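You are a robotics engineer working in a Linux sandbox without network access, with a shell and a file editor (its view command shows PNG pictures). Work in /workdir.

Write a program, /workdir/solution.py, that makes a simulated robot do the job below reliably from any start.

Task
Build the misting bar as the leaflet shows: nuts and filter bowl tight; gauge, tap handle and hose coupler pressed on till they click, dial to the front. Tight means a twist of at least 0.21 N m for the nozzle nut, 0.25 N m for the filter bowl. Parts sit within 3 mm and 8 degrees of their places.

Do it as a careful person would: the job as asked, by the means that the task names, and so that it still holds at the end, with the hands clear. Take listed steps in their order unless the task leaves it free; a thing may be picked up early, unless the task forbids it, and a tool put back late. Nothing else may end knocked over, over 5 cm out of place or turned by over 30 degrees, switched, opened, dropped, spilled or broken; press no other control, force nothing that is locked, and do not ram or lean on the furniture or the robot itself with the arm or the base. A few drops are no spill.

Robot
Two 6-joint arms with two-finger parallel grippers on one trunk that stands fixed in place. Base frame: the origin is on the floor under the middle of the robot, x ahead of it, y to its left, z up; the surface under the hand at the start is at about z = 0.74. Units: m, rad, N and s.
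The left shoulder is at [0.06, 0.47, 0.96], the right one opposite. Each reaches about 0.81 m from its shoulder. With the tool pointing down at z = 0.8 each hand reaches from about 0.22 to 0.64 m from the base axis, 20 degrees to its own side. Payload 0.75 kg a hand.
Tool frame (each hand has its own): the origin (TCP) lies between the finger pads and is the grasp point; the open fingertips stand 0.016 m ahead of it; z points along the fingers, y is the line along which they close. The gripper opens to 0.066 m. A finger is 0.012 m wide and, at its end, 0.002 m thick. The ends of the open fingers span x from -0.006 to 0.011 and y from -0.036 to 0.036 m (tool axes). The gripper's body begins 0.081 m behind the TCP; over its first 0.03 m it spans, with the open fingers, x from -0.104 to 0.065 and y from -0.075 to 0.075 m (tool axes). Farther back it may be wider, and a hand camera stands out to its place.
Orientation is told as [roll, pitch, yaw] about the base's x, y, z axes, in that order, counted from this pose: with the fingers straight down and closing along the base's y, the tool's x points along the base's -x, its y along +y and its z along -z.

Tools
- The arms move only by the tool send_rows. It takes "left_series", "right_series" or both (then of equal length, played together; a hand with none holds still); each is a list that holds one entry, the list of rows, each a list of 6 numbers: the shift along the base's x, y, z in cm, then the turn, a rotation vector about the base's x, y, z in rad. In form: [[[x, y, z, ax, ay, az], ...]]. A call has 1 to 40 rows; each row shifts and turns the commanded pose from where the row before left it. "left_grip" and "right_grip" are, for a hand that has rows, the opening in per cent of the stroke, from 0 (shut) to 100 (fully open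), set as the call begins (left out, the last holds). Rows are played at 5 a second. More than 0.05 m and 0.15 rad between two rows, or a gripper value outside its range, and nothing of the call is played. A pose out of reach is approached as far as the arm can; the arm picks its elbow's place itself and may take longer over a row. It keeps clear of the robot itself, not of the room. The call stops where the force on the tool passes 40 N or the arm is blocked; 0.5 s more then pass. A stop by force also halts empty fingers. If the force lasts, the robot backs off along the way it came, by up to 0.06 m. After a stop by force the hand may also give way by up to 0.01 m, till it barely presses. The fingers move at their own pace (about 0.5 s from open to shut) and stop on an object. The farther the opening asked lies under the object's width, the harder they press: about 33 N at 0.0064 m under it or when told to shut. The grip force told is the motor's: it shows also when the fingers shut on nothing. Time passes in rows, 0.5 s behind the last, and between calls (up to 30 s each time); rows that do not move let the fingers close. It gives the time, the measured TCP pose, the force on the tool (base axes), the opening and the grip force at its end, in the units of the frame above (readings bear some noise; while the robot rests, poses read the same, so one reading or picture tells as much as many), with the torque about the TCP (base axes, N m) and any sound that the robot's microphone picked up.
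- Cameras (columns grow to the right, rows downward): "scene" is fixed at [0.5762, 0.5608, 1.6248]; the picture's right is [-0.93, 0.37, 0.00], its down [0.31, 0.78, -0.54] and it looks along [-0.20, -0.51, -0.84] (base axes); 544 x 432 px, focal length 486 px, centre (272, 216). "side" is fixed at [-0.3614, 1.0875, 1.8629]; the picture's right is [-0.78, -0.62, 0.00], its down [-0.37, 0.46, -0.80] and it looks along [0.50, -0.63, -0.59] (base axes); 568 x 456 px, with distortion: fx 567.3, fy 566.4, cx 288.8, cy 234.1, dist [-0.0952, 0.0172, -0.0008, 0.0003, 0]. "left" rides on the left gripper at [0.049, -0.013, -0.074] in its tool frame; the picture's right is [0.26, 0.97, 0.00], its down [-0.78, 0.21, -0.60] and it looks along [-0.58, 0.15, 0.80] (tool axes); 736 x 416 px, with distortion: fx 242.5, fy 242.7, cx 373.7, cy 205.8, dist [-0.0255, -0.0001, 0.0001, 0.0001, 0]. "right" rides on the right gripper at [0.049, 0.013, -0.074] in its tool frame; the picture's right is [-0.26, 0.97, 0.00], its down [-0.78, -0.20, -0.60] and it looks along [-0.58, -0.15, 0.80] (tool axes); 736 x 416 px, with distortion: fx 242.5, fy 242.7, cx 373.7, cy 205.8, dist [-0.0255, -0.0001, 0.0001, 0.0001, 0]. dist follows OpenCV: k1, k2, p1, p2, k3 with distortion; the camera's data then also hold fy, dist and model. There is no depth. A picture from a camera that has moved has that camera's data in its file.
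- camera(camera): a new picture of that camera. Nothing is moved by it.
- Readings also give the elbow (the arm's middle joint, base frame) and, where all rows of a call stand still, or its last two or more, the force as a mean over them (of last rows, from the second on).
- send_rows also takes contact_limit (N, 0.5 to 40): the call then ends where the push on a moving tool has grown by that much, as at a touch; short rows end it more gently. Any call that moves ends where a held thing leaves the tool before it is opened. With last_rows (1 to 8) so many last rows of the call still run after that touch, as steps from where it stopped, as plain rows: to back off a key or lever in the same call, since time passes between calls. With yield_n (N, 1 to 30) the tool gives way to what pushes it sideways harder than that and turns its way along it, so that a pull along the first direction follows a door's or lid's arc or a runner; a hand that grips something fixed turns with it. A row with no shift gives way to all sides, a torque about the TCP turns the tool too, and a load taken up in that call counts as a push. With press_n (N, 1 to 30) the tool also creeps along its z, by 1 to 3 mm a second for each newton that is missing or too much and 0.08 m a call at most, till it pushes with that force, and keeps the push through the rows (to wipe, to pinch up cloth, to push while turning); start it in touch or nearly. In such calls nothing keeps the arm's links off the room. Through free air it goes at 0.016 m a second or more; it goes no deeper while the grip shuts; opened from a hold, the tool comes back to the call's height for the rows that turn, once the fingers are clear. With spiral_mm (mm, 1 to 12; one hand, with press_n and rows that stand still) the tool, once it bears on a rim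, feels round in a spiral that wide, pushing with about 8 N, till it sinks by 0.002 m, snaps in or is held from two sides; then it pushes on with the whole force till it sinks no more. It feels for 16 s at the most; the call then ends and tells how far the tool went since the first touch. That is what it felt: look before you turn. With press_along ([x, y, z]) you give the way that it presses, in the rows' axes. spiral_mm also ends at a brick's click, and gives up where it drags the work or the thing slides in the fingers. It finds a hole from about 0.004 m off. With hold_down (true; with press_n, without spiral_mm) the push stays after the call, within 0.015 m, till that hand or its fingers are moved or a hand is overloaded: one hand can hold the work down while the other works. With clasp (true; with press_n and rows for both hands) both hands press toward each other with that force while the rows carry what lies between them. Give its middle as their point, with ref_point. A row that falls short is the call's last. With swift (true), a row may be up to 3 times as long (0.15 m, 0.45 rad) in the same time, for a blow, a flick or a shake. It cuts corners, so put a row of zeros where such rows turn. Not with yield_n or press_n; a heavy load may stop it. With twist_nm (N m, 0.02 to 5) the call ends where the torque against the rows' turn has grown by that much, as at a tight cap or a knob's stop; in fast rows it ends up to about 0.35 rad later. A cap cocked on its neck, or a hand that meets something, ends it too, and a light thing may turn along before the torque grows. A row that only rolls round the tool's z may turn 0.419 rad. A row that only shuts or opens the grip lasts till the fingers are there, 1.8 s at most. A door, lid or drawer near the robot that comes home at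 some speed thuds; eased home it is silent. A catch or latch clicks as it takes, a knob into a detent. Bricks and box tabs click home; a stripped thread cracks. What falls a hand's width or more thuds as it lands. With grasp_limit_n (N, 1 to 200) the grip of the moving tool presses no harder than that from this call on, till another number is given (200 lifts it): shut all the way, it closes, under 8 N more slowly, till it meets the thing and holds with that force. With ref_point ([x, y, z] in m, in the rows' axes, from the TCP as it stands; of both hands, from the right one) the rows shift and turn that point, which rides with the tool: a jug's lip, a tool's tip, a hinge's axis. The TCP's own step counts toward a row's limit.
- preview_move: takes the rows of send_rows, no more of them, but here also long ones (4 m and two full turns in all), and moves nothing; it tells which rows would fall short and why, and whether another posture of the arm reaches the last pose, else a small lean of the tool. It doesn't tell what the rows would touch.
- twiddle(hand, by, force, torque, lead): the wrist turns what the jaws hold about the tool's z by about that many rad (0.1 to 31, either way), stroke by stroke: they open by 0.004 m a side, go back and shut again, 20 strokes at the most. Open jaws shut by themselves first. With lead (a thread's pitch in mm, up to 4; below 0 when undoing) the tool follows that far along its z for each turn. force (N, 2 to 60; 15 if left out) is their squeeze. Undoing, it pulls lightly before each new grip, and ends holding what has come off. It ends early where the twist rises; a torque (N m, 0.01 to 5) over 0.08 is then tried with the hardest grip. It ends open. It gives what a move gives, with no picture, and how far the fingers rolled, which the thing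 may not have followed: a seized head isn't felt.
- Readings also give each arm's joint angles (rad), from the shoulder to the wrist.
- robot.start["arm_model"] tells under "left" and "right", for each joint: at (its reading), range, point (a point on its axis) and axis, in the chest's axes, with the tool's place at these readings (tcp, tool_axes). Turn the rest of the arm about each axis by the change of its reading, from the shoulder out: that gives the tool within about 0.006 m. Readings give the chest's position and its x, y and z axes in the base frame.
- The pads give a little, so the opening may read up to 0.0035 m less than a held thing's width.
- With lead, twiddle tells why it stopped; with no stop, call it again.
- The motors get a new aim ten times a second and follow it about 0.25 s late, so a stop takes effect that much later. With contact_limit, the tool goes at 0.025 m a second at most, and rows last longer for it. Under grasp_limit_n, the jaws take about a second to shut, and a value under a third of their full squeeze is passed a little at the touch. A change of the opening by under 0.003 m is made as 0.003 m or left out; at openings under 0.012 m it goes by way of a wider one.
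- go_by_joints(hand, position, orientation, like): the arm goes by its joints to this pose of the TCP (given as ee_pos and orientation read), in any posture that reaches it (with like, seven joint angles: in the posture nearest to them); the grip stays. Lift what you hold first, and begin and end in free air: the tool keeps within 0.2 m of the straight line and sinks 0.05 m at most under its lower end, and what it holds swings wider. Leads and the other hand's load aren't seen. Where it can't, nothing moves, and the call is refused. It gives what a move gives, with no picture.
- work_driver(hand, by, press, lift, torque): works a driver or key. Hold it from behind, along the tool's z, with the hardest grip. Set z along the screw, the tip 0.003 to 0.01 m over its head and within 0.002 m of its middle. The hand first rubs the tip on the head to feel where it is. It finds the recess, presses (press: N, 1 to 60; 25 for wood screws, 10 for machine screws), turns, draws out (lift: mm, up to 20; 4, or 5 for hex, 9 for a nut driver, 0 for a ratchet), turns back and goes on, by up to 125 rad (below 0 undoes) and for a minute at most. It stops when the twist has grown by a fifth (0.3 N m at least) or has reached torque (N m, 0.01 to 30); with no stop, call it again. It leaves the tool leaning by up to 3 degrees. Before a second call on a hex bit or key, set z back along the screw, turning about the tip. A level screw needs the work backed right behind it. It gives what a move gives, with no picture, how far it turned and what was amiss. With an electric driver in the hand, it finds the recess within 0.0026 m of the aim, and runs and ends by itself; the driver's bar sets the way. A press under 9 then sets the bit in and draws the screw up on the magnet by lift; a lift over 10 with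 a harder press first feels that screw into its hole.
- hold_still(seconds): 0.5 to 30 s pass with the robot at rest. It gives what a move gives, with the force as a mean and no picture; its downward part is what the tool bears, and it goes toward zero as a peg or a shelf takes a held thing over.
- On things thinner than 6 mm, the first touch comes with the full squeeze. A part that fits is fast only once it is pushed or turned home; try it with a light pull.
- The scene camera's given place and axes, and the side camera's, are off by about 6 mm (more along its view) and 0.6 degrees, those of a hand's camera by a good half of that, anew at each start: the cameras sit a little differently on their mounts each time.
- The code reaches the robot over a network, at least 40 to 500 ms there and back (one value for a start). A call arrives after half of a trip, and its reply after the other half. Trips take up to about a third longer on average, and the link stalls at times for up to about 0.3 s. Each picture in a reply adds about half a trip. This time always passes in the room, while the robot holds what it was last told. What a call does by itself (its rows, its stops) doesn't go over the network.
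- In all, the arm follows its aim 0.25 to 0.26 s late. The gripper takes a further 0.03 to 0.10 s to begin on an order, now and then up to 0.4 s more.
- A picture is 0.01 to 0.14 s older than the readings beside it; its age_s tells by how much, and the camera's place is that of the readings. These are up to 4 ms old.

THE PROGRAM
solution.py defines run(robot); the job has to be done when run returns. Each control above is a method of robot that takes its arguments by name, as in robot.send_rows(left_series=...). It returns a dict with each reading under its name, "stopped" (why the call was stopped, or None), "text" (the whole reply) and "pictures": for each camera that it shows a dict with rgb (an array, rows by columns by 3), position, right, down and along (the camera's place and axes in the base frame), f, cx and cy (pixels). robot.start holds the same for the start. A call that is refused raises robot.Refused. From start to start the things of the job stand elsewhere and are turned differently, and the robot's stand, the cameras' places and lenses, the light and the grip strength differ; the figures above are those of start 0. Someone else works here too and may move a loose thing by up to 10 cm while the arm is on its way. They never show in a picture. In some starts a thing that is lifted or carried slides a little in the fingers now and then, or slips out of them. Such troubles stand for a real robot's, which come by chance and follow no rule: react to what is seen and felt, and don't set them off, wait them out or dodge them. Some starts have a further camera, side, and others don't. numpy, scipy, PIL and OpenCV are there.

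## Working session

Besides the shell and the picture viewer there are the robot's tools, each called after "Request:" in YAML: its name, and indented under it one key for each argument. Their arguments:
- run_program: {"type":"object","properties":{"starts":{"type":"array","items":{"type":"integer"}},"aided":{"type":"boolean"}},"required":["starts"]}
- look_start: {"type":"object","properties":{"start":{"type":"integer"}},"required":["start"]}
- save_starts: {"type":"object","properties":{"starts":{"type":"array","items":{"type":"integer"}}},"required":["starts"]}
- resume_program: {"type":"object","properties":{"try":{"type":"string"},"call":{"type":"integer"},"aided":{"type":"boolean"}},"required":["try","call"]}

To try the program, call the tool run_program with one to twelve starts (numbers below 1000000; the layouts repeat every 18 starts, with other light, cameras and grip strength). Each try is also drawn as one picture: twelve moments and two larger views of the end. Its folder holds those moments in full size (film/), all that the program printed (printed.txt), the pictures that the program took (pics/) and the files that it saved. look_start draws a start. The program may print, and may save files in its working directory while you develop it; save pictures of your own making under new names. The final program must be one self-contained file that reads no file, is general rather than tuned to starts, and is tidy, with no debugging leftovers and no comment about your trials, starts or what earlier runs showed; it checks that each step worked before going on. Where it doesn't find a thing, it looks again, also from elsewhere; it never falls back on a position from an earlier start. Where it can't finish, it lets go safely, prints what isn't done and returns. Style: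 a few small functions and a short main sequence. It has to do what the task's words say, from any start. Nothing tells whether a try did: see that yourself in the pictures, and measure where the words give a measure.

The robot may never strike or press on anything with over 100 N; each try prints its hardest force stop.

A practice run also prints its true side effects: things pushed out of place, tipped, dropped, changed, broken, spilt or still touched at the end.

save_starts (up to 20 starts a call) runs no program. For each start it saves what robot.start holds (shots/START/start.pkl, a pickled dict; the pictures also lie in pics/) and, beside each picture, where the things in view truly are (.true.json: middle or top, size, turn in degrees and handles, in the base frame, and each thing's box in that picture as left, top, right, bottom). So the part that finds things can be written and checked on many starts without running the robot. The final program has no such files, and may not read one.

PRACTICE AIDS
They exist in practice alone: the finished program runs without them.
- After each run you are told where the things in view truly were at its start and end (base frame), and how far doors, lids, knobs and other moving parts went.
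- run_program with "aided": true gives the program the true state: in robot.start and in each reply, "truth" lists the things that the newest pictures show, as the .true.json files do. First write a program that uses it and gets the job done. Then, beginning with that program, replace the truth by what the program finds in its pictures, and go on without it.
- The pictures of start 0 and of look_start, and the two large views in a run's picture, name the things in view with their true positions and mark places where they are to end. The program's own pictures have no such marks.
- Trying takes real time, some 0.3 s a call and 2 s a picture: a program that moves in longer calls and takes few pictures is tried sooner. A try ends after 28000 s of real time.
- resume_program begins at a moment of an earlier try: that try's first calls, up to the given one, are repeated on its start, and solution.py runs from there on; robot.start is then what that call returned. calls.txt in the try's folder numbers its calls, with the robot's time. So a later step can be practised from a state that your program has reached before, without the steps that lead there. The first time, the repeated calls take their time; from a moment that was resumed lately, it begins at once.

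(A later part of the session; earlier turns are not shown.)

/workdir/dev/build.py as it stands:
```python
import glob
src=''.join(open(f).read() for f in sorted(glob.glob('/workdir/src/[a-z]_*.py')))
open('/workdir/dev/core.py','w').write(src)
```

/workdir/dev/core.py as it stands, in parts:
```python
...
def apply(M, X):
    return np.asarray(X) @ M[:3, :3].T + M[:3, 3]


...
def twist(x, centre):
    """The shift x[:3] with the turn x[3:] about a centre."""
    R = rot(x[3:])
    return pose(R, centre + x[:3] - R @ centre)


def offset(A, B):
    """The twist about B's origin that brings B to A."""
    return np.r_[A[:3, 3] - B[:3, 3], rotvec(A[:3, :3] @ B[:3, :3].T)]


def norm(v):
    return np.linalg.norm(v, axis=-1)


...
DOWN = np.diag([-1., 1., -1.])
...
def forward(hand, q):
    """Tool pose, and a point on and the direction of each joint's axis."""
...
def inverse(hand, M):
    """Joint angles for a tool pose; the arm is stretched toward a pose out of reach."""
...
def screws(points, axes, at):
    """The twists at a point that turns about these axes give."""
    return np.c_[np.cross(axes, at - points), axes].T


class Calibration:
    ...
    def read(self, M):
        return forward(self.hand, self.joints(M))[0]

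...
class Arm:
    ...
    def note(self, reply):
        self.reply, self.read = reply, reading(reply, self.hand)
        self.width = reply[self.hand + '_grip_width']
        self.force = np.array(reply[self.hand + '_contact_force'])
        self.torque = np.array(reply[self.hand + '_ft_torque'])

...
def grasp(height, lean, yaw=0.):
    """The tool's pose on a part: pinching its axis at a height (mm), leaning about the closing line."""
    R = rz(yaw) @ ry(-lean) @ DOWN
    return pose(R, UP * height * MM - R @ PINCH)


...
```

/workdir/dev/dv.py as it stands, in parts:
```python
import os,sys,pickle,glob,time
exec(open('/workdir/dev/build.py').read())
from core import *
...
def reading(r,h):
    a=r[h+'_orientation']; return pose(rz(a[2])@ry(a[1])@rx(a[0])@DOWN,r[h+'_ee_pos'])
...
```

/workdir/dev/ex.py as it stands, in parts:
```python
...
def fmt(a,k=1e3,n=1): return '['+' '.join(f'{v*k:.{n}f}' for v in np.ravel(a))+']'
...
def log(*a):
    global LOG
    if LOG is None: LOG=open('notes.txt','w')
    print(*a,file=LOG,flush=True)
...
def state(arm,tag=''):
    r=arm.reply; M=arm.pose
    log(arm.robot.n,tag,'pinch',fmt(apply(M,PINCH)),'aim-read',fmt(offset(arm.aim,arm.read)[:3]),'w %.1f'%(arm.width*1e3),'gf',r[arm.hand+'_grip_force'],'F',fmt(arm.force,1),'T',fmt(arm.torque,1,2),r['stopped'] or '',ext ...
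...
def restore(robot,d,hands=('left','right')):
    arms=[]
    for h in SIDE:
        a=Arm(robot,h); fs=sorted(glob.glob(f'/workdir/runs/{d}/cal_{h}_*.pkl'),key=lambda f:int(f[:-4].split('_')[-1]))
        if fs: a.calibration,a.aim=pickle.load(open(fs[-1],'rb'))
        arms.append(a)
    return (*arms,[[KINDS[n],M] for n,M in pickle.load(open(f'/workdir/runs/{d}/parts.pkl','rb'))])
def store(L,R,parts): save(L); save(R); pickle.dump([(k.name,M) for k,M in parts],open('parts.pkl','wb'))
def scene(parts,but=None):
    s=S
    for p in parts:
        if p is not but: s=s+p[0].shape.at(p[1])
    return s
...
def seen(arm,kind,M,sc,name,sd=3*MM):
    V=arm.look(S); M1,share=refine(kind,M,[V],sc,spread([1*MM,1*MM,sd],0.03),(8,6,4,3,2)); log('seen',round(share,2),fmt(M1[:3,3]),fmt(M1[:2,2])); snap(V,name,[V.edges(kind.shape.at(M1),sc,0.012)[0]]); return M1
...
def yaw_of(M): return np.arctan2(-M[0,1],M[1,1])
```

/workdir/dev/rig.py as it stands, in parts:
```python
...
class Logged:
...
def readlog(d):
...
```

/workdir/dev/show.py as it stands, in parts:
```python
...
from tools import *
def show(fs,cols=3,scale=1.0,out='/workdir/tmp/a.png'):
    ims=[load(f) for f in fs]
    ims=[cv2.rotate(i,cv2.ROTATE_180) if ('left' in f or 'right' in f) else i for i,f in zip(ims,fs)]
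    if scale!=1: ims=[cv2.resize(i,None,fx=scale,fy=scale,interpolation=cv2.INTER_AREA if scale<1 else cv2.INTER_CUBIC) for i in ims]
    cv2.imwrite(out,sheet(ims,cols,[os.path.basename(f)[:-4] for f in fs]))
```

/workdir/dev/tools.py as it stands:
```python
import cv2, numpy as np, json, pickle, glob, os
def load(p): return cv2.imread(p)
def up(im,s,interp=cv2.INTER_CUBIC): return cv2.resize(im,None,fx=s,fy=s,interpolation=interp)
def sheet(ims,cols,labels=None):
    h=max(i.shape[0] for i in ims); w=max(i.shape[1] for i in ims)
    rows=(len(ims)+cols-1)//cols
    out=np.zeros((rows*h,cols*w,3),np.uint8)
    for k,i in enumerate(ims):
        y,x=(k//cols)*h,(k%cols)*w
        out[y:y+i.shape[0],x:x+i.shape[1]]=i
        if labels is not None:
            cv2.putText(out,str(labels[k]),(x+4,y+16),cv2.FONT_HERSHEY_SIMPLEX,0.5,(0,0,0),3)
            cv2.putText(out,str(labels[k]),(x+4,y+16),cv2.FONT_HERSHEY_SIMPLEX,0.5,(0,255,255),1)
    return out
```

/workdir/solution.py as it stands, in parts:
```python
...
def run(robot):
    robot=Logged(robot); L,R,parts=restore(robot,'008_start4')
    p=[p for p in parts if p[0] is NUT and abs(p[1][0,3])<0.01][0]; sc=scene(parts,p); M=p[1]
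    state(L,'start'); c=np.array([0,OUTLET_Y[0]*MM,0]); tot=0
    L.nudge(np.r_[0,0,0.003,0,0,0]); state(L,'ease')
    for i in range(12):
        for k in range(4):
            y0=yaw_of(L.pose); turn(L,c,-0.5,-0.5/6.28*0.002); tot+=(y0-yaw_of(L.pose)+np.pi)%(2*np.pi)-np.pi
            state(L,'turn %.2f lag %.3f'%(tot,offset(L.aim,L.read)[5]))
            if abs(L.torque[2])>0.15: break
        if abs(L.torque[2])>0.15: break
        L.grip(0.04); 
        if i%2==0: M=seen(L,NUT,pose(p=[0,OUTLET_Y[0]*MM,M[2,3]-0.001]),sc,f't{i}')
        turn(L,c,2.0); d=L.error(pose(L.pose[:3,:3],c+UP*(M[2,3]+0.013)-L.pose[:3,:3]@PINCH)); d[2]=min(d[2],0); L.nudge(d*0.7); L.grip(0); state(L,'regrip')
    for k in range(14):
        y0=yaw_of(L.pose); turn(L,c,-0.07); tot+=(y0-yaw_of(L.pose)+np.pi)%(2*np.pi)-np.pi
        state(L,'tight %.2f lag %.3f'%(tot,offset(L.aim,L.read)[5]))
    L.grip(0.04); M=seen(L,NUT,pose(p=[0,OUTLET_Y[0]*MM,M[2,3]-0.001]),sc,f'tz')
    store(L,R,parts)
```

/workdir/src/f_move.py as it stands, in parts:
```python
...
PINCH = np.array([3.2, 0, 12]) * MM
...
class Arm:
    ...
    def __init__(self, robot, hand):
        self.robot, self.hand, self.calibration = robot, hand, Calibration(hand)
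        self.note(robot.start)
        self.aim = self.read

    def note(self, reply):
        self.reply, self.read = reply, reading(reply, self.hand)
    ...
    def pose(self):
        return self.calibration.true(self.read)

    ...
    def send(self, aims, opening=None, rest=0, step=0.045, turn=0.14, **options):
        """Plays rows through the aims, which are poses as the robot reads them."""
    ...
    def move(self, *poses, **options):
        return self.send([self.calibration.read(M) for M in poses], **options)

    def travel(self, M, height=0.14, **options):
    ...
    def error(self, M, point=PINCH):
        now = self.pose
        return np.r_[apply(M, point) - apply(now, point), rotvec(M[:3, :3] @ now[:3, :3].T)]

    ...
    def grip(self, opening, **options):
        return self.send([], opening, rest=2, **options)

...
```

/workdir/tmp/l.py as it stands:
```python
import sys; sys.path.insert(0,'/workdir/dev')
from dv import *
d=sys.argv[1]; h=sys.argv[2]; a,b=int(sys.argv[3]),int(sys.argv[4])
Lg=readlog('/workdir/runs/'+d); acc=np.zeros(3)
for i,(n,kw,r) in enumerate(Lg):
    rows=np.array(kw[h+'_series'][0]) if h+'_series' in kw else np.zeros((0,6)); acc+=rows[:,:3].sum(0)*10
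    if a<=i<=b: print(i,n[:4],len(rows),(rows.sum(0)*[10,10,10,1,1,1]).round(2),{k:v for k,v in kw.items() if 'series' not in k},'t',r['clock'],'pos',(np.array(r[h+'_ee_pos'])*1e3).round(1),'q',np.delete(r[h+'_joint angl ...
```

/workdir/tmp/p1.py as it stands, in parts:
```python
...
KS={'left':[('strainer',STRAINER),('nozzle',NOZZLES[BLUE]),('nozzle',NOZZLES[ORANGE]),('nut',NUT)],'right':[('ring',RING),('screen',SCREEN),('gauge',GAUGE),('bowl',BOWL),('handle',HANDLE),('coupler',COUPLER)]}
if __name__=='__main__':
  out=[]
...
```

```bash
cd /workdir; sed -i "s/r\['clock'\]/r.get('clock')/" tmp/l.py; python tmp/l.py 010_start4 left 6 19; tail -55 runs/010_start4/calls.txt | head -24 | tr '\n' ';'
```

```text
6 send 2 [0. 0. 0. 0. 0. 0.] {'left_grip': 60.60606060606061} t 285.6 pos [444.1 178.9 825.4] q [ 0.67   0.628  1.438 -0.059  1.108 -1.852] F [-0.9, 0.6, -0.2] 
215 277.1 s send_rows;216 277.3 s camera;217 278.3 s send_rows;218 279.8 s send_rows;219 281.4 s send_rows;220 282.9 s send_rows;221 284.4 s send_rows;222 285.6 s send_rows;223 285.8 s camera;224 290.2 s send_rows;225 291.1 s send_rows;226 292.4 s send_rows;227 293.8 s send_rows;228 295.3 s send_rows;229 296.8 s send_rows;230 298.3 s send_rows;231 299.4 s send_rows;232 303.3 s send_rows;233 304.2 s send_rows;234 305.5 s send_rows;235 307.1 s send_rows;236 308.6 s send_rows;237 310.0 s send_rows;238 311.5 s send_rows;Traceback (most recent call last):
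  File "/workdir/tmp/l.py", line 7, in <module>
    if a<=i<=b: print(i,n[:4],len(rows),(rows.sum(0)*[10,10,10,1,1,1]).round(2),{k:v for k,v in kw.items() if 'series' not in k},'t',r.get('clock'),'pos',(np.array(r[h+'_ee_pos'])*1e3).round(1),'q',np.delete(r[h+'_joint angles'],2),'F',r[h+'_contact_force'],r['stopped'] or '')
                                                                                                                                                                    ~^^^^^^^^^^^^^
KeyError: 'left_ee_pos'
```

```bash
cd /workdir; sed -i "s/if a<=i<=b:/if a<=i<=b and 'clock' in r:/" tmp/l.py; python tmp/l.py 010_start4 left 6 19
```

```text
6 send 2 [0. 0. 0. 0. 0. 0.] {'left_grip': 60.60606060606061} t 285.6 pos [444.1 178.9 825.4] q [ 0.67   0.628  1.438 -0.059  1.108 -1.852] F [-0.9, 0.6, -0.2] 
8 send 16 [ 4.5  3.4 -0.2 -0.1 -0.   2. ] {} t 290.2 pos [445.7 184.  814.9] q [0.627 0.621 1.491 0.03  1.03  0.054] F [3.9, -1.9, -1.4] 
9 send 1 [ 1.7 -2.1  0.   0.  -0.   0. ] {} t 291.1 pos [445.8 184.2 815.3] q [0.627 0.621 1.491 0.028 1.03  0.059] F [-0.6, 0.5, -1.5] 
10 send 2 [0. 0. 0. 0. 0. 0.] {'left_grip': 0.0} t 292.4 pos [445.2 183.  815.6] q [0.63  0.62  1.491 0.028 1.03  0.061] F [-1.6, 0.2, -0.3] 
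11 send 4 [ 0.4  -0.1  -0.2   0.02  0.01 -0.5 ] {} t 293.8 pos [443.7 183.2 815.5] q [ 0.63   0.637  1.459  0.03   1.079 -0.433] F [-3.4, 1.2, -2.3] 
12 send 4 [ 0.7   0.6  -0.1   0.02  0.01 -0.5 ] {} t 295.3 pos [444.5 183.2 815.4] q [ 0.637  0.654  1.428  0.009  1.119 -0.915] F [-3.9, 1.4, -0.5] 
13 send 4 [ 0.6   0.2  -0.1   0.03  0.   -0.5 ] {} t 296.8 pos [445.1 182.4 815.5] q [ 0.651  0.665  1.41  -0.026  1.138 -1.384] F [-6.4, 2.5, -2.3] 
14 send 4 [ 0.2   0.    0.    0.03  0.   -0.5 ] {} t 298.3 pos [446.  182.  815.8] q [ 0.668  0.667  1.407 -0.072  1.138 -1.843] F [-1.1, 0.0, -0.4] 
15 send 2 [0. 0. 0. 0. 0. 0.] {'left_grip': 60.60606060606061} t 299.4 pos [446.5 182.3 816. ] q [ 0.668  0.667  1.407 -0.073  1.138 -1.85 ] F [0.3, 0.2, -0.1] 
16 send 16 [-2.    0.8  -0.4  -0.12  0.01  2.  ] {} t 303.3 pos [446.2 181.7 813.7] q [0.614 0.621 1.496 0.075 1.012 0.009] F [3.8, -2.8, -1.2] 
17 send 1 [ 1.3 -0.1  0.   0.   0.   0. ] {} t 304.2 pos [446.4 183.  813.7] q [0.613 0.62  1.501 0.077 1.009 0.009] F [1.0, -1.6, -1.4] 
18 send 2 [0. 0. 0. 0. 0. 0.] {'left_grip': 0.0} t 305.5 pos [446.1 182.5 813.9] q [0.614 0.618 1.501 0.077 1.009 0.012] F [0.9, -1.4, 0.0] 
19 send 4 [ 0.1  -0.5  -0.2   0.02  0.01 -0.5 ] {} t 307.1 pos [443.9 181.7 814.1] q [ 0.618  0.644  1.454  0.073  1.082 -0.471] F [-2.0, -0.3, -5.2] 
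```

```bash
cd /workdir; cat > tmp/f1.py <<'E'
import sys; sys.path.insert(0,'/workdir/dev')
from dv import *
def series(ds,h):
    out=[]; aim=None
    for d in ds:
        for n,kw,r in readlog('/workdir/runs/'+d):
            if aim is None: aim=reading(r,h)
            if n=='send_rows' and h+'_series' in kw:
                path=[]
                for row in kw[h+'_series'][0]:
                    aim=twist(np.r_[np.array(row[:3])/100,row[3:]],aim[:3,3])@aim; path.append(inverse(h,aim))
                q=np.delete(r[h+'_joint angles'],2); M,P,A=forward(h,q); J=screws(P,A,M[:3,3])
                out.append(dict(path=np.array(path),q=q,qr=inverse(h,reading(r,h)),tau=J.T@np.r_[r[h+'_contact_force'],r[h+'_ft_torque']],w=r[h+'_grip_width'],J=J,M=M,P=P,A=A))
    return out
if __name__=='__main__':
    D=series(['007_start4','008_start4'],'left')
    W,H=380,300; im=np.full((3*H,6*W//1,3),255,np.uint8)
    for j in range(6):
        for k in range(1,len(D)):
            e=D[k]['path'][-1,j]-D[k]['q'][j]; dq=D[k]['q'][j]-D[k-1]['q'][j]; long=len(D[k]['path'])>3
            col=(0,0,255) if dq>0.0015 else (255,0,0) if dq<-0.0015 else (0,160,0)
            def put(row,x,y): cv2.circle(im,(int(j*W+W/2+x*W/2),int(row*H+H/2-y*H/2)),3,col,1 if long else -1)
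            put(0,np.clip(dq/0.04,-.95,.95),e/0.04); put(1,-D[k]['tau'][j]/(3 if j<3 else .5),e/0.04); put(2,k/len(D)*2-1,e/0.04)
        for row in range(3): cv2.rectangle(im,(j*W,row*H),(j*W+W,row*H+H),(0,0,0)); cv2.line(im,(j*W,row*H+H//2),(j*W+W,row*H+H//2),(200,200,200)); cv2.line(im,(j*W+W//2,row*H),(j*W+W//2,row*H+H),(200,200,200))
    cv2.imwrite('/workdir/tmp/a.png',cv2.resize(im,None,fx=.75,fy=.75,interpolation=cv2.INTER_AREA))
    print(np.std([d['q']-d['qr'] for d in D],0),np.mean([d['q']-d['qr'] for d in D],0))
E
python tmp/f1.py
```

```text
[0.4315 0.0009 0.0014 0.3853 0.0015 1.7406] [ 1.3014  0.0022 -0.0022 -0.0597  0.0005  0.1174]
```

View /workdir/tmp/a.png

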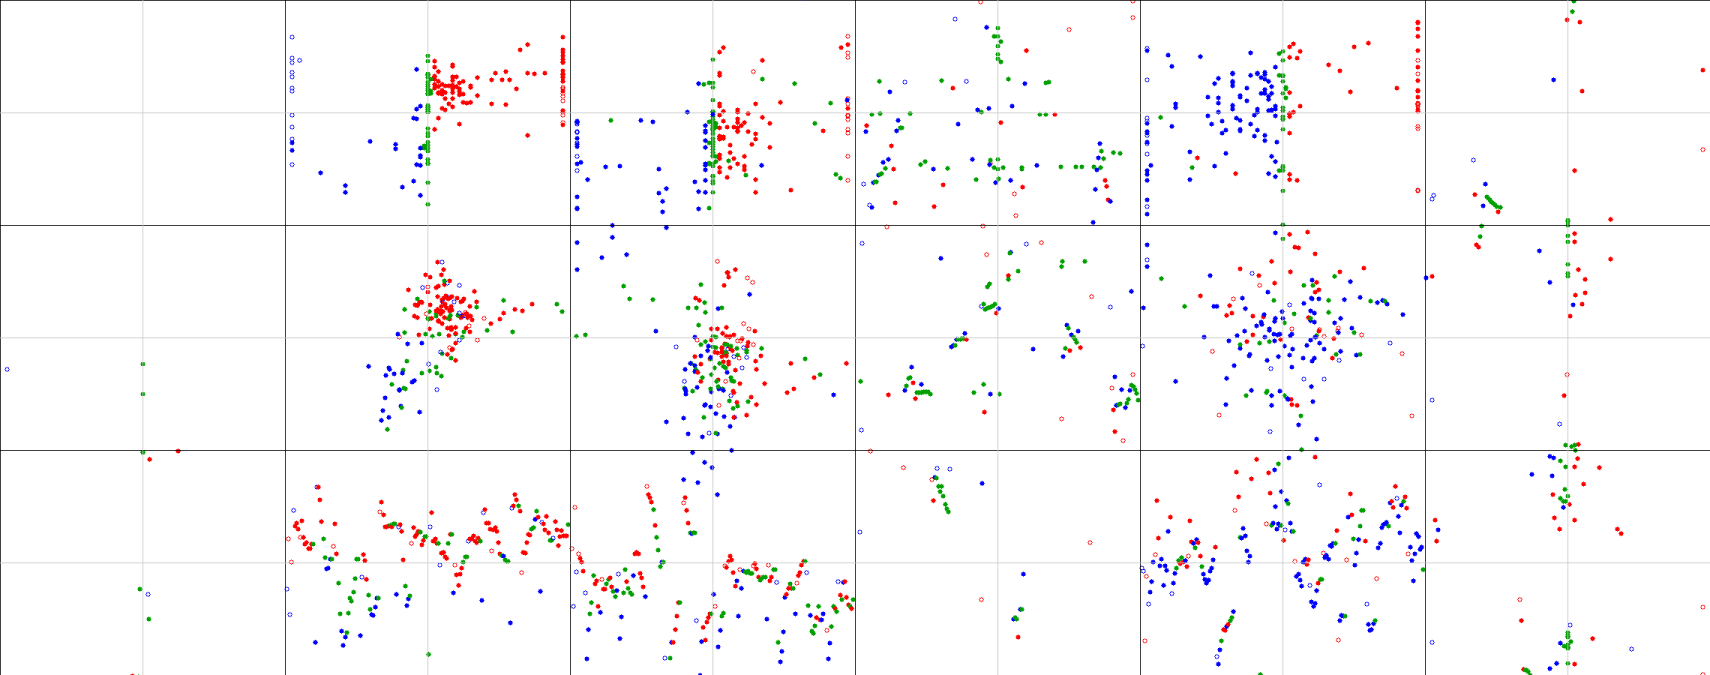

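```bash
cd /workdir; sed -i "s/q=np.delete(r\[h+'_joint angles'\],2); M,P,A/q=inverse(h,reading(r,h)); M,P,A/" tmp/f1.py; python tmp/f1.py
```

```text
[0. 0. 0. 0. 0. 0.] [0. 0. 0. 0. 0. 0.]
```

View /workdir/tmp/a.png

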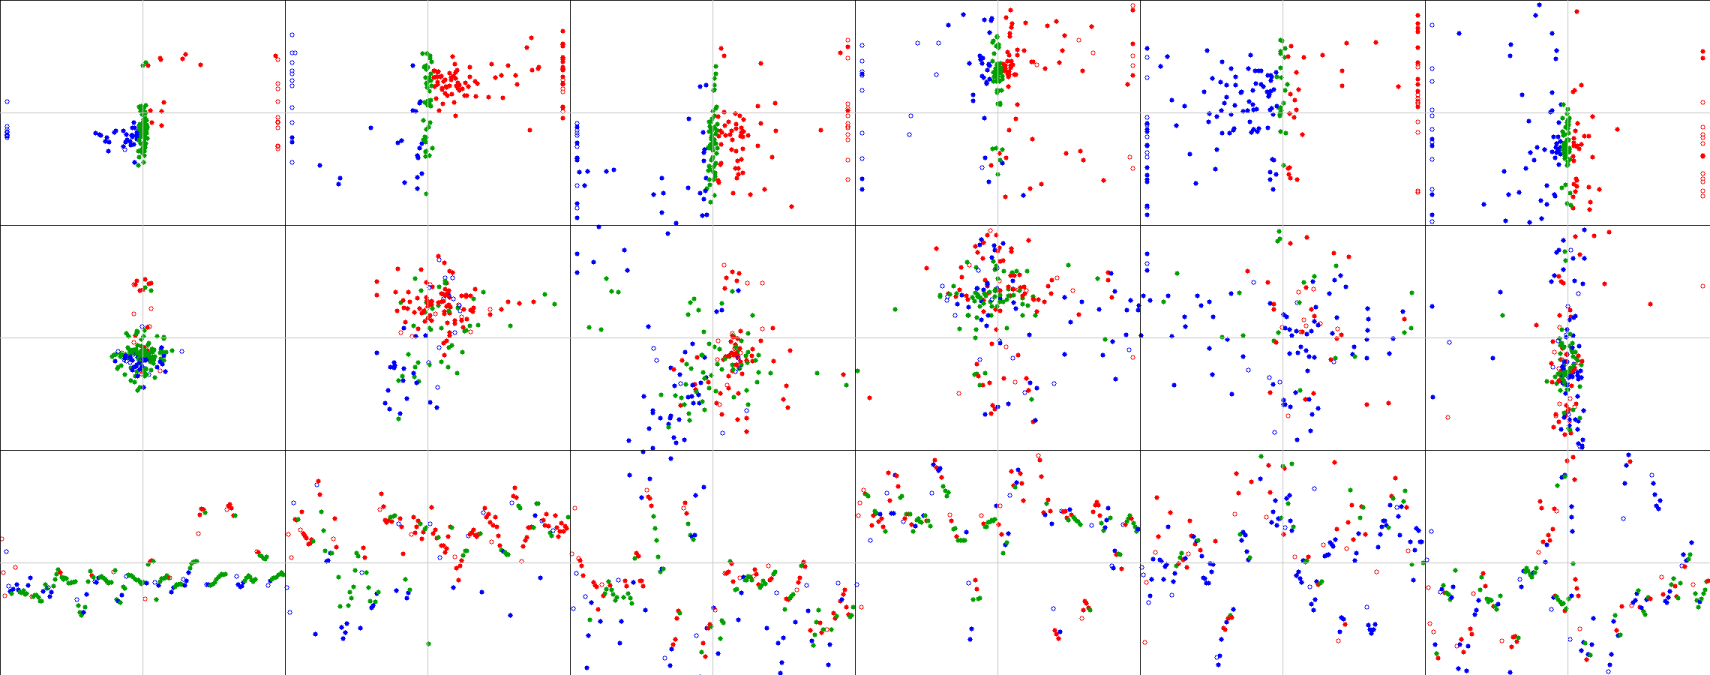

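```bash
cd /workdir; python - <<'E'
import re
s=open('src/f_move.py').read()
s=s.replace("""        self.aim = self.read

    def note""","""        self.aim, self.bias = self.read, np.zeros(6)

    def note""")
s=s.replace("""                self.aim = self.read
                break""","""                self.aim, self.bias = self.read, np.zeros(6)
                break""")
s=s.replace("""        return self.send([self.calibration.read(M) for M in poses], **options)
""","""        self.goal = poses[-1]
        return self.send([twist(self.bias, A[:3, 3]) @ A for A in map(self.calibration.read, poses)], **options)

    def correct(self, d, point=PINCH):
        \"\"\"Adds a twist on the bench, about a point of the tool, to the aims of all later moves.\"\"\"
        M = self.pose
        self.bias = self.bias + offset(self.calibration.read(twist(d, apply(M, point)) @ M), self.read)
""")
open('src/f_move.py','w').write(s)
E
cat >> dev/ex.py <<'E'
def around(c,z,yaw,lean=0):
    return pose(p=np.r_[c[:2],z])@grasp(0,lean,yaw)
def arc(c,z0,z1,y0,y1,lean=0):
    n=int(abs(y1-y0)/0.135)+1
    return [around(c,z0+(z1-z0)*t,y0+(y1-y0)*t,lean) for t in np.arange(1,n+1)/n]
def hone(arm,P,n=3,tol=0.8*MM,tag='hone'):
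    for _ in range(n):
        d=arm.error(P)
        if np.abs(d[:2]).max()<tol and abs(d[2])<2*tol and norm(d[3:])<0.015: break
        arm.correct(d*0.8); arm.move(P); state(arm,tag+fmt(arm.error(P)))
E
cat > solution.py <<'E'
import sys; sys.path.insert(0,'/workdir/dev')
from ex import *
def run(robot):
    robot=Logged(robot); L,R,parts=restore(robot,'010_start4')
    p=[p for p in parts if p[0] is NUT and abs(p[1][0,3])<0.01][0]; sc=scene(parts,p); M=p[1]
    state(L,'start'); c=np.array([1.2*MM,212.9*MM,0]); tot=9.9; y=yaw_of(L.pose); z=0.0645; log(y)
    L.move(around(c,0.1,y)); y0=-0.4; y1=-2.4; L.move(*arc(c,.1,.1,y,y0)); L.move(around(c,z+0.01,y0)); state(L,'over'+fmt(L.error(L.goal)))
    hone(L,around(c,z+0.01,y0),1); L.move(around(c,z,y0))
    for i in range(4):
        hone(L,around(c,z,y0)); L.grip(0); state(L,'grip'+fmt(L.error(L.goal)))
        ys=np.linspace(y0,y1,9)
        for a,b in zip(ys,ys[1:]):
            L.move(*arc(c,z,z,a,b),rest=2); tot+=a-b; state(L,'turn %.2f'%tot+fmt(L.error(L.goal)))
        L.grip(0.042); state(L,'open'+fmt(L.error(L.goal))); M=seen(L,NUT,pose(p=[c[0],c[1],0.052]),sc,f't{i}'); c=M[:3,3]
        L.move(*arc(c,z,z,y1,y0)); state(L,'back'+fmt(L.error(L.goal)))
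    store(L,R,parts)
E
```

```text
(no output)
```

Request:
resume_program:
  try: "010_start4"
  call: 269

```text
start 4: the program ran to its end; ended at 441 s after 63 calls; force stops 0; side effects: none; picture: runs/011_start4/film.png
truly, at the start (base frame, m): misting manifold middle [0.445, -0.03, 0.78], turned -90.0 degrees; tip strainer middle [0.31, 0.409, 0.762], turned 147.0 degrees; misting nozzle middle [0.269, 0.406, 0.76], turned 122.0 degrees; tip strainer middle [0.296, 0.283, 0.762], turned -10.0 degrees; misting nozzle middle [0.276, 0.359, 0.76], turned 93.0 degrees; tip strainer middle [0.296, 0.33, 0.762], turned -10.0 degrees; misting nozzle middle [0.535, 0.313, 0.76], turned -36.0 degrees; tip strainer middle [0.329, 0.223, 0.762], turned 79.0 degrees; misting nozzle middle [0.536, 0.203, 0.76], turned -18.0 degrees; sealing ring middle [0.415, -0.33, 0.759], turned -90.0 degrees; filter screen middle [0.454, -0.396, 0.775], turned -80.0 degrees; nozzle nut middle [0.273, 0.212, 0.761], turned 58.0 degrees; nozzle nut middle [0.38, 0.372, 0.761], turned -90.0 degrees; nozzle nut middle [0.44, 0.372, 0.761], turned -90.0 degrees; nozzle nut middle [0.5, 0.372, 0.761], turned -90.0 degrees; filter bowl middle [0.318, -0.261, 0.776], turned -177.0 degrees
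truly, at the end (base frame, m): misting manifold middle [0.442, -0.028, 0.78], turned -89.0 degrees; misting nozzle middle [0.441, 0.067, 0.823], turned -32.0 degrees; misting nozzle middle [0.442, 0.009, 0.823], turned -27.0 degrees; tip strainer middle [0.441, 0.125, 0.803], turned -24.0 degrees; misting nozzle middle [0.44, 0.183, 0.823], turned -81.0 degrees; misting nozzle middle [0.441, 0.125, 0.823], turned -4.0 degrees; sealing ring middle [0.415, -0.33, 0.759], turned -90.0 degrees; filter screen middle [0.454, -0.396, 0.775], turned -80.0 degrees; nozzle nut middle [0.273, 0.212, 0.761], turned 58.0 degrees; nozzle nut middle [0.38, 0.372, 0.761], turned -90.0 degrees; nozzle nut middle [0.44, 0.372, 0.761], turned -90.0 degrees; nozzle nut middle [0.44, 0.184, 0.811], turned -95.0 degrees; filter bowl middle [0.318, -0.261, 0.776], turned -177.0 degrees; pressure gauge middle [0.415, -0.415, 0.783], turned -90.0 degrees; tap handle middle [0.336, -0.355, 0.755], turned 7.0 degrees; hose coupler middle [0.33, -0.41, 0.772], turned -90.0 degrees
```

```bash
cd /workdir; cat runs/011_start4/notes.txt | sed 's/pinch \[[^]]*\] //' | cut -c1-260; cat runs/011_start4/printed.txt
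```

```text
0 start aim-read [3.5 -2.0 9.0] w 40.3 gf 0.1 F [1.4 -2.8 0.0] T [0.02 0.00 0.00]  taken
-2.5011837135520976
3 over[0.2 1.0 -2.8 11.9 -0.9 1.2] aim-read [0.3 0.8 -2.8] w 40.3 gf 0.1 F [0.4 0.2 0.6] T [0.02 0.07 -0.02]  
4 hone[0.2 -0.6 1.4 3.8 -1.6 3.1] aim-read [0.4 0.0 -0.8] w 40.3 gf 0.0 F [-0.4 -0.4 2.0] T [-0.02 0.02 0.01]  
6 hone[0.6 -1.2 1.1 1.3 -1.6 0.7] aim-read [1.0 -1.5 -0.8] w 40.3 gf 0.1 F [-0.7 -0.2 1.0] T [-0.02 0.04 0.00]  
7 hone[0.7 -1.2 1.3 2.2 -2.1 -1.3] aim-read [1.6 -2.5 0.3] w 40.3 gf 0.1 F [-0.4 0.3 0.7] T [-0.07 -0.04 0.03]  
8 hone[1.9 -1.2 1.0 -2.0 -6.8 -1.1] aim-read [3.3 -3.4 1.1] w 40.3 gf 0.0 F [-2.8 2.3 0.0] T [-0.06 -0.03 0.00]  
9 grip[1.9 -1.1 1.0 -2.0 -6.8 -1.1] aim-read [3.3 -3.3 1.1] w 28.8 gf 31.3 F [-2.0 1.1 2.8] T [-0.03 0.11 0.02]  
10 turn 10.15[1.6 -1.5 1.1 -2.9 -6.1 -12.1] aim-read [3.0 -3.8 1.2] w 28.8 gf 31.0 F [-1.7 1.0 3.5] T [0.05 0.12 0.04]  
11 turn 10.40[1.3 -1.6 1.3 -8.1 -13.8 -4.9] aim-read [2.6 -3.8 1.4] w 28.8 gf 31.2 F [-4.6 4.3 3.7] T [0.17 -0.28 -0.02]  
12 turn 10.65[0.7 -1.9 1.4 -8.8 -16.1 -6.9] aim-read [2.0 -4.1 1.5] w 28.8 gf 31.0 F [-4.6 3.8 1.7] T [0.12 -0.39 0.03]  
13 turn 10.90[0.2 -2.1 1.5 -9.1 -17.2 -8.0] aim-read [1.4 -4.2 1.6] w 28.8 gf 31.1 F [-3.0 1.9 1.1] T [0.06 -0.42 0.06]  
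14 turn 11.15[-0.1 -2.4 1.3 -12.6 -20.9 -7.1] aim-read [1.0 -4.5 1.4] w 28.8 gf 30.9 F [-0.9 1.7 0.0] T [0.02 -0.29 0.05]  
15 turn 11.40[-0.6 -2.3 1.3 -17.1 -22.3 -7.2] aim-read [0.5 -4.4 1.4] w 28.8 gf 31.1 F [-2.7 3.2 0.0] T [-0.26 -0.48 0.00]  
16 turn 11.65[-1.1 -2.1 1.4 -19.6 -24.6 -14.2] aim-read [-0.0 -4.1 1.5] w 28.8 gf 30.8 F [0.3 2.0 -0.3] T [-0.39 -0.45 0.02]  
17 turn 11.90[-1.5 -1.7 1.4 -20.9 -27.0 -13.1] aim-read [-0.5 -3.7 1.5] w 28.8 gf 31.2 F [0.4 1.9 -0.6] T [-0.16 -0.18 0.08]  
18 open[1.1 0.2 1.5 -26.0 -28.7 -4.2] aim-read [2.1 -1.8 1.6] w 41.8 gf 0.1 F [-2.4 0.9 0.4] T [-0.09 -0.09 0.01]  
seen 0.67 [1.1 213.1 53.3] [4.4 0.1]
20 back[2.2 0.2 5.2 -10.5 -8.4 4.9] aim-read [3.5 -1.9 5.3] w 41.8 gf 0.1 F [1.5 -0.6 -0.4] T [0.04 0.02 0.03]  
21 hone[1.6 -0.5 5.1 -7.7 -9.7 -1.2] aim-read [4.6 -2.4 9.3] w 41.8 gf 0.1 F [2.6 -1.7 -1.1] T [0.06 0.02 -0.05]  
22 hone[0.6 0.4 3.2 -2.2 -2.3 0.7] aim-read [4.9 -1.8 11.5] w 41.8 gf 0.1 F [4.4 -2.5 -0.5] T [0.05 0.03 0.01]  
23 hone[0.3 0.2 1.3 -1.4 -0.5 0.7] aim-read [5.0 -1.7 12.2] w 41.8 gf 0.1 F [1.4 -2.7 -1.6] T [-0.06 -0.10 -0.01]  
24 grip[0.2 -0.1 1.2 -1.4 -0.5 0.7] aim-read [4.9 -2.0 12.1] w 28.8 gf 30.9 F [3.3 -3.3 -0.1] T [0.09 0.04 0.07]  
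25 turn 12.15[0.3 -0.1 1.2 0.8 -1.3 -7.2] aim-read [5.0 -2.1 12.1] w 28.8 gf 30.5 F [2.3 -2.7 -2.5] T [0.13 -0.16 0.03]  
26 turn 12.40[0.6 -0.1 1.0 1.2 -6.5 -11.1] aim-read [5.3 -2.1 11.9] w 28.8 gf 30.6 F [1.8 -3.0 -4.6] T [-0.04 -0.28 0.06]  
27 turn 12.65[3.6 -0.0 1.0 -3.3 -19.0 -2.1] aim-read [8.1 -2.0 12.0] w 28.8 gf 31.4 F [-1.3 -0.6 -6.1] T [-0.04 -0.36 0.03]  
28 turn 12.90[3.4 -0.0 1.2 -3.6 -21.2 -1.1] aim-read [7.8 -2.0 12.1] w 28.8 gf 31.2 F [-0.7 0.2 -1.5] T [0.09 -0.39 0.03]  
29 turn 13.15[3.5 -0.0 1.3 -4.3 -25.5 0.8] aim-read [8.0 -2.0 12.2] w 28.8 gf 31.0 F [-1.7 -0.6 -5.0] T [-0.13 -0.34 0.05]  
30 turn 13.40[4.4 -0.0 1.1 -10.0 -31.1 -0.2] aim-read [8.7 -1.9 12.0] w 29.0 gf 31.2 F [-1.4 -0.3 -5.7] T [-0.17 -0.40 0.05]  
31 turn 13.65[3.8 -0.0 1.1 -13.5 -30.9 -4.2] aim-read [8.1 -1.9 12.0] w 29.0 gf 30.8 F [-1.4 0.3 -4.8] T [-0.19 -0.21 0.07]  
32 turn 13.90[3.7 -0.1 1.2 -18.0 -33.2 -6.0] aim-read [7.9 -1.8 12.1] w 29.0 gf 31.5 F [0.2 -1.4 -5.3] T [-0.04 0.04 0.06]  
33 open[2.2 -0.4 0.4 -18.5 -29.6 -4.1] aim-read [6.5 -2.1 11.3] w 42.0 gf 0.0 F [-0.4 0.8 -1.2] T [-0.05 -0.05 0.03]  
seen 0.49 [-1.0 213.8 54.5] [-11.7 12.5]
35 back[-1.3 -0.8 0.6 0.7 1.9 -2.4] aim-read [3.5 -2.7 11.5] w 42.0 gf 0.1 F [3.7 -2.8 -1.8] T [-0.04 0.01 -0.02]  
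36 hone[-0.9 -1.0 0.4 1.2 0.5 -6.4] aim-read [2.8 -3.6 11.8] w 42.0 gf 0.1 F [3.5 -2.3 -0.9] T [0.00 0.09 0.02]  
37 hone[0.1 -0.2 0.2 1.6 1.4 -3.4] aim-read [3.1 -3.6 11.9] w 42.0 gf 0.1 F [4.8 -3.2 -1.1] T [0.04 0.10 0.00]  
38 grip[1.0 1.1 -0.1 3.5 0.7 3.6] aim-read [4.0 -2.4 11.6] w 28.6 gf 30.9 F [3.6 -2.9 -2.7] T [-0.33 -0.02 0.00]  
39 turn 14.15[3.6 1.2 0.1 -1.2 -8.7 -3.2] aim-read [6.5 -2.3 11.8] w 28.6 gf 31.3 F [2.3 -2.7 -0.3] T [0.08 0.10 0.07]  
40 turn 14.40[3.9 1.3 0.2 0.7 -10.6 2.8] aim-read [6.8 -2.2 11.9] w 28.6 gf 31.3 F [0.6 -1.8 -0.7] T [0.22 -0.21 0.03]  
41 turn 14.65[5.5 1.5 0.0 -0.8 -20.1 -0.2] aim-read [8.3 -2.0 11.8] w 28.6 gf 30.8 F [-2.3 0.3 -5.9] T [-0.03 -0.32 0.02]  
42 turn 14.90[5.5 1.3 0.0 -1.4 -22.8 5.8] aim-read [8.3 -2.2 11.8] w 28.6 gf 30.8 F [-2.3 -0.3 -4.1] T [0.05 -0.35 -0.02]  
43 turn 15.15[5.8 1.4 -1.2 -6.9 -30.3 6.8] aim-read [8.5 -2.0 10.6] w 28.6 gf 31.0 F [-0.5 -1.0 -4.3] T [0.07 -0.26 0.02]  
44 turn 15.40[4.8 1.3 -0.9 -8.5 -29.6 1.8] aim-read [7.4 -2.1 10.8] w 28.6 gf 30.8 F [-0.7 -1.0 -5.4] T [-0.07 -0.19 0.02]  
45 turn 15.65[5.5 1.5 -0.9 -13.7 -34.4 -0.1] aim-read [8.0 -1.9 10.8] w 28.8 gf 31.0 F [0.0 -0.4 -4.4] T [-0.10 -0.18 0.03]  
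46 turn 15.90[4.8 1.2 -0.7 -20.9 -31.5 -1.1] aim-read [7.3 -2.1 11.0] w 28.8 gf 31.4 F [-2.6 -0.9 -5.3] T [-0.28 -0.22 0.06]  
47 open[3.3 -1.2 -1.1 -18.9 -33.5 7.9] aim-read [5.8 -4.5 10.6] w 41.8 gf 0.0 F [0.8 0.5 -1.7] T [-0.04 -0.09 0.00]  
seen 0.13 [-1.9 214.9 52.4] [1.1 -1.5]
49 back[1.2 1.9 -0.9 -0.3 -3.0 9.7] aim-read [4.2 -1.5 10.8] w 41.8 gf 0.0 F [1.2 -1.4 -1.4] T [-0.03 -0.01 0.04]  
50 hone[0.2 1.8 -0.7 -1.4 -0.4 5.7] aim-read [4.2 0.0 10.3] w 41.8 gf 0.0 F [2.2 -1.7 -1.5] T [0.01 0.07 0.02]  
51 hone[0.3 -0.1 0.8 -1.5 -0.4 0.6] aim-read [4.4 -0.4 11.3] w 41.8 gf 0.1 F [3.6 -2.9 -0.5] T [0.03 0.10 0.04]  
52 grip[1.5 2.4 0.7 3.4 0.6 1.5] aim-read [5.6 2.0 11.2] w 28.2 gf 31.1 F [4.0 -4.8 0.1] T [0.36 0.11 -0.03]  
53 turn 16.15[1.9 2.5 0.6 4.9 -0.9 -8.4] aim-read [6.0 2.0 11.1] w 28.2 gf 30.9 F [5.3 -5.7 -0.9] T [0.23 -0.11 0.05]  
54 turn 16.40[2.4 2.9 0.6 10.1 -3.4 -5.4] aim-read [6.5 2.4 11.1] w 28.2 gf 31.1 F [3.8 -5.9 0.2] T [0.28 -0.27 0.02]  
55 turn 16.65[4.4 3.1 0.6 7.1 -13.5 -6.3] aim-read [8.3 2.6 11.1] w 28.2 gf 31.4 F [1.1 -2.9 -2.9] T [-0.18 0.12 0.03]  
56 turn 16.90[4.8 3.6 0.9 4.3 -15.0 -3.3] aim-read [8.7 3.1 11.4] w 28.2 gf 31.3 F [0.1 -3.1 -0.2] T [-0.02 -0.31 0.05]  
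57 turn 17.15[5.1 3.4 0.6 1.9 -21.3 -7.3] aim-read [9.0 2.9 11.1] w 28.2 gf 31.5 F [0.0 -3.3 -3.0] T [-0.07 -0.44 0.06]  
58 turn 17.40[5.3 3.3 0.9 -1.6 -24.8 -3.3] aim-read [9.1 2.9 11.4] w 28.2 gf 31.2 F [-0.7 -2.3 -2.3] T [-0.10 -0.39 0.03]  
59 turn 17.65[5.9 3.4 0.3 -7.2 -28.1 -2.3] aim-read [9.6 3.0 10.8] w 28.4 gf 31.1 F [-0.5 -2.9 -4.6] T [-0.18 -0.39 0.07]  
60 turn 17.90[4.8 2.9 0.4 -13.0 -25.6 -2.3] aim-read [8.5 2.7 10.9] w 28.4 gf 31.3 F [1.3 -3.2 -4.7] T [-0.22 -0.18 0.03]  
61 open[1.8 -4.1 0.2 -19.6 -31.6 -8.3] aim-read [5.4 -4.2 10.7] w 42.2 gf 0.1 F [0.2 -0.1 -1.0] T [0.03 0.08 -0.02]  
seen 0.41 [-2.7 215.1 55.0] [-15.0 7.7]
63 back[1.1 -2.1 0.2 -1.9 -1.3 -1.5] aim-read [5.2 -2.4 10.7] w 42.2 gf 0.0 F [1.6 -2.0 -0.6] T [-0.04 0.00 -0.04]  
```

```bash
cd /workdir; cat > tmp/f2.py <<'E'
import sys; sys.path.insert(0,'/workdir/dev')
from dv import *
def series(ds,h,R0=None):
    out=[]; aim=None
    for d in ds:
        for n,kw,r in readlog('/workdir/runs/'+d):
            if aim is None:
                aim=reading(r,h); print('start',r[h+'_orientation'],r[h+'_ee_pos'])
                if R0 is not None: aim=pose(R0,aim[:3,3])
            if n=='send_rows' and h+'_series' in kw:
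                path=[]
                for row in kw[h+'_series'][0]:
                    aim=twist(np.r_[np.array(row[:3])/100,row[3:]],aim[:3,3])@aim; path.append(inverse(h,aim))
                q=inverse(h,reading(r,h)); M,P,A=forward(h,q); J=screws(P,A,M[:3,3])
                out.append(dict(aim=aim,path=np.array(path),q=q,tau=J.T@np.r_[r[h+'_contact_force'],r[h+'_ft_torque']],w=r[h+'_grip_width'],J=J,M=M,P=P,A=A))
    return out
if __name__=='__main__':
  for ds,h in ((['007_start4','008_start4','010_start4','011_start4'],'left'),(['006_start2'],'left'),(['006_start2'],'right'),(['006_start9'],'left'),(['006_start9'],'right'),(['005_start4'],'left')):
   for R0 in (None,DOWN):
    D=series(ds,h,R0)
    if not D: continue
    A=np.concatenate([np.c_[d['M'][:3,:3],np.eye(3)] for d in D]); b=np.concatenate([offset(d['aim'],d['M'])[3:] for d in D]); ok=np.abs(b)<0.08
    x=np.linalg.lstsq(A[ok],b[ok],rcond=1e-2)[0]; print(ds[0],h,len(D),'tool',x[:3]*1e3,'base',x[3:]*1e3,'rms',np.std((b-A@x)[ok])*1e3,np.std(b[ok])*1e3)
E
python tmp/f2.py
```

```text
start [0.011, 0.011, -0.002] [0.3317, 0.2546, 1.0453]
007_start4 left 280 tool [-16.5374  14.9076  -3.0373] base [-14.3209 -16.1149  -4.0869] rms 7.810060685052362 15.14729771586121
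start [0.011, 0.011, -0.002] [0.3317, 0.2546, 1.0453]
007_start4 left 280 tool [-5.5311  3.9025 -4.9968] base [-14.3271 -16.1055  -4.0955] rms 7.81107615929921 11.304563215677662
start [0.012, 0.01, -0.004] [0.3153, 0.159, 1.0638]
006_start2 left 57 tool [-18.5021 -25.5367  44.6729] base [-0.1254 30.2758 41.4759] rms 19.45551747775103 21.980052770258666
start [0.012, 0.01, -0.004] [0.3153, 0.159, 1.0638]
006_start2 left 57 tool [ -7.8207 -27.8891  50.0777] base [-5.1909 22.0635 50.9428] rms 16.419650967000695 20.0783584371628
start [-0.014, 0.009, 0.005] [0.3412, -0.087, 1.0069]
006_start2 right 76 tool [14.9993 16.5789 -6.98  ] base [  3.2514 -19.9384  -6.3547] rms 6.374528345873634 12.81545159420584
start [-0.014, 0.009, 0.005] [0.3412, -0.087, 1.0069]
006_start2 right 76 tool [ 1.0033  7.5741 -1.9674] base [  3.2806 -19.9281  -6.3626] rms 6.377440616021924 10.116234490255419
start [0.012, 0.008, -0.004] [0.3081, 0.1738, 1.0917]
006_start9 left 57 tool [-17.7007  11.4755   4.3887] base [-15.0343 -19.3763   3.7575] rms 8.700623203886526 12.396689629897605
start [0.012, 0.008, -0.004] [0.3081, 0.1738, 1.0917]
006_start9 left 57 tool [-5.668   3.4542  0.4289] base [-15.0229 -19.3437   3.7922] rms 8.711349284759821 12.421995776760118
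start [-0.012, 0.008, 0.006] [0.3359, -0.1071, 1.0334]
006_start9 right 76 tool [ 14.5011  13.8507 -12.972 ] base [  6.1891 -19.666  -10.4495] rms 8.297585283010843 13.435324769819438
start [-0.012, 0.008, 0.006] [0.3359, -0.1071, 1.0334]
006_start9 right 76 tool [ 2.5041  5.8515 -6.9982] base [  6.2383 -19.6434 -10.4755] rms 8.299904820191571 11.989028936260786
start [0.011, 0.011, -0.002] [0.3317, 0.2546, 1.0453]
005_start4 left 96 tool [27.6956 13.4827 18.4774] base [ 28.5636 -26.5943  23.5597] rms 6.153253946914356 9.630583707987622
start [0.011, 0.011, -0.002] [0.3317, 0.2546, 1.0453]
005_start4 left 96 tool [35.7854  9.0694 17.8654] base [ 22.6469 -30.8427  24.4245] rms 6.153376996820753 7.105704998069099
```

```bash
cd /workdir; python - <<'E'
import pickle,glob
for i in range(18):
    s=pickle.load(open(f'shots/{i}/start.pkl','rb')); print(i,s['left_orientation'],s['right_orientation'],s['left_ee_pos'],end=' | ' if i%2==0 else '\n')
E
cat > tmp/f3.py <<'E'
import sys; sys.path.insert(0,'/workdir/dev'); sys.path.insert(0,'/workdir/tmp')
from f2 import *
from scipy.optimize import least_squares
def grav(d):
    P,A,M=d['P'],d['A'],d['M']; out=[]
    pts=[(P[0]+P[2])/2,(P[2]+P[3])/2,P[3]+0.1*M[:3,2]]
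    return np.array([[np.cross(p-P[j],-UP)@A[j] if k>=[0,0,1,2,2,2][j] else 0 for k,p in enumerate(pts)] for j in range(6)])
D=series(['007_start4','008_start4'],'left',DOWN)
G=np.array([grav(d) for d in D]); Q=np.array([d['q'] for d in D]); Ji=np.array([np.linalg.inv(d['J'])[:,:3] for d in D])
E=np.array([d['path'][-1]-d['q'] for d in D]); dQ=np.r_[np.zeros((1,6)),np.diff(Q,axis=0)]; tau=np.array([d['tau'] for d in D])
short=np.array([len(d['path'])<4 for d in D]); free=np.abs(tau[:,1])<1.5
W,H=380,300; im=np.full((3*H,6*W,3),255,np.uint8)
for j in range(6):
    for k in range(1,len(D)):
        e=E[k,j]; dq=dQ[k,j]
        col=(0,0,255) if dq>0.0015 else (255,0,0) if dq<-0.0015 else (0,160,0)
        def put(row,x,y): cv2.circle(im,(int(j*W+W/2+x*W/2),int(row*H+H/2-y*H/2)),3,col,-1 if short[k] else 1)
        put(0,np.clip(dq/0.04,-.95,.95),e/0.04); put(1,-tau[k,j]/(3 if j<3 else .8),e/0.04); put(2,k/len(D)*2-1,e/0.04)
    for row in range(3): cv2.rectangle(im,(j*W,row*H),(j*W+W,row*H+H),(0,0,0)); cv2.line(im,(j*W,row*H+H//2),(j*W+W,row*H+H//2),(200,200,200)); cv2.line(im,(j*W+W//2,row*H),(j*W+W//2,row*H+H),(200,200,200))
cv2.imwrite('/workdir/tmp/a.png',cv2.resize(im,None,fx=.75,fy=.75,interpolation=cv2.INTER_AREA))
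E
python tmp/f3.py
```

```text
0 [0.01, 0.014, -0.004] [-0.012, 0.01, 0.004] [0.3685, 0.1951, 1.0113] | 1 [0.01, 0.013, -0.004] [-0.012, 0.009, 0.004] [0.3446, 0.2364, 1.0746]
2 [0.012, 0.01, -0.004] [-0.014, 0.009, 0.005] [0.3153, 0.159, 1.0638] | 3 [0.012, 0.01, -0.002] [-0.013, 0.008, 0.005] [0.3129, 0.1649, 1.0894]
4 [0.011, 0.011, -0.002] [-0.014, 0.005, 0.003] [0.3317, 0.2546, 1.0453] | 5 [0.007, 0.012, -0.002] [-0.014, 0.009, 0.003] [0.3133, 0.2764, 1.1021]
6 [0.007, 0.012, -0.002] [-0.012, 0.009, 0.005] [0.4073, 0.2827, 1.0452] | 7 [0.007, 0.01, 0.0] [-0.016, 0.009, 0.005] [0.3796, 0.313, 1.0844]
8 [0.007, 0.01, 0.0] [-0.012, 0.007, 0.005] [0.3479, 0.2872, 1.0844] | 9 [0.012, 0.008, -0.004] [-0.012, 0.008, 0.006] [0.3081, 0.1738, 1.0917]
10 [0.01, 0.009, -0.002] [-0.01, 0.009, 0.007] [0.314, 0.1634, 1.0427] | 11 [0.007, 0.012, 0.0] [-0.016, 0.008, 0.005] [0.3634, 0.3073, 1.0868]
12 [0.012, 0.011, -0.004] [-0.014, 0.007, 0.003] [0.314, 0.1628, 1.0649] | 13 [0.012, 0.011, -0.004] [-0.01, 0.012, 0.001] [0.3885, 0.1505, 0.9722]
14 [0.012, 0.009, -0.004] [-0.012, 0.009, 0.004] [0.3287, 0.1297, 1.048] | 15 [-0.021, 0.019, 0.004] [-0.012, 0.007, 0.005] [0.2959, 0.7446, 1.0044]
16 [0.012, 0.009, -0.004] [-0.015, 0.01, 0.004] [0.3109, 0.1691, 1.0923] | 17 [0.01, 0.014, -0.003] [-0.016, 0.009, 0.005] [0.3705, 0.1906, 1.0166]
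start [0.011, 0.011, -0.002] [0.3317, 0.2546, 1.0453]
```

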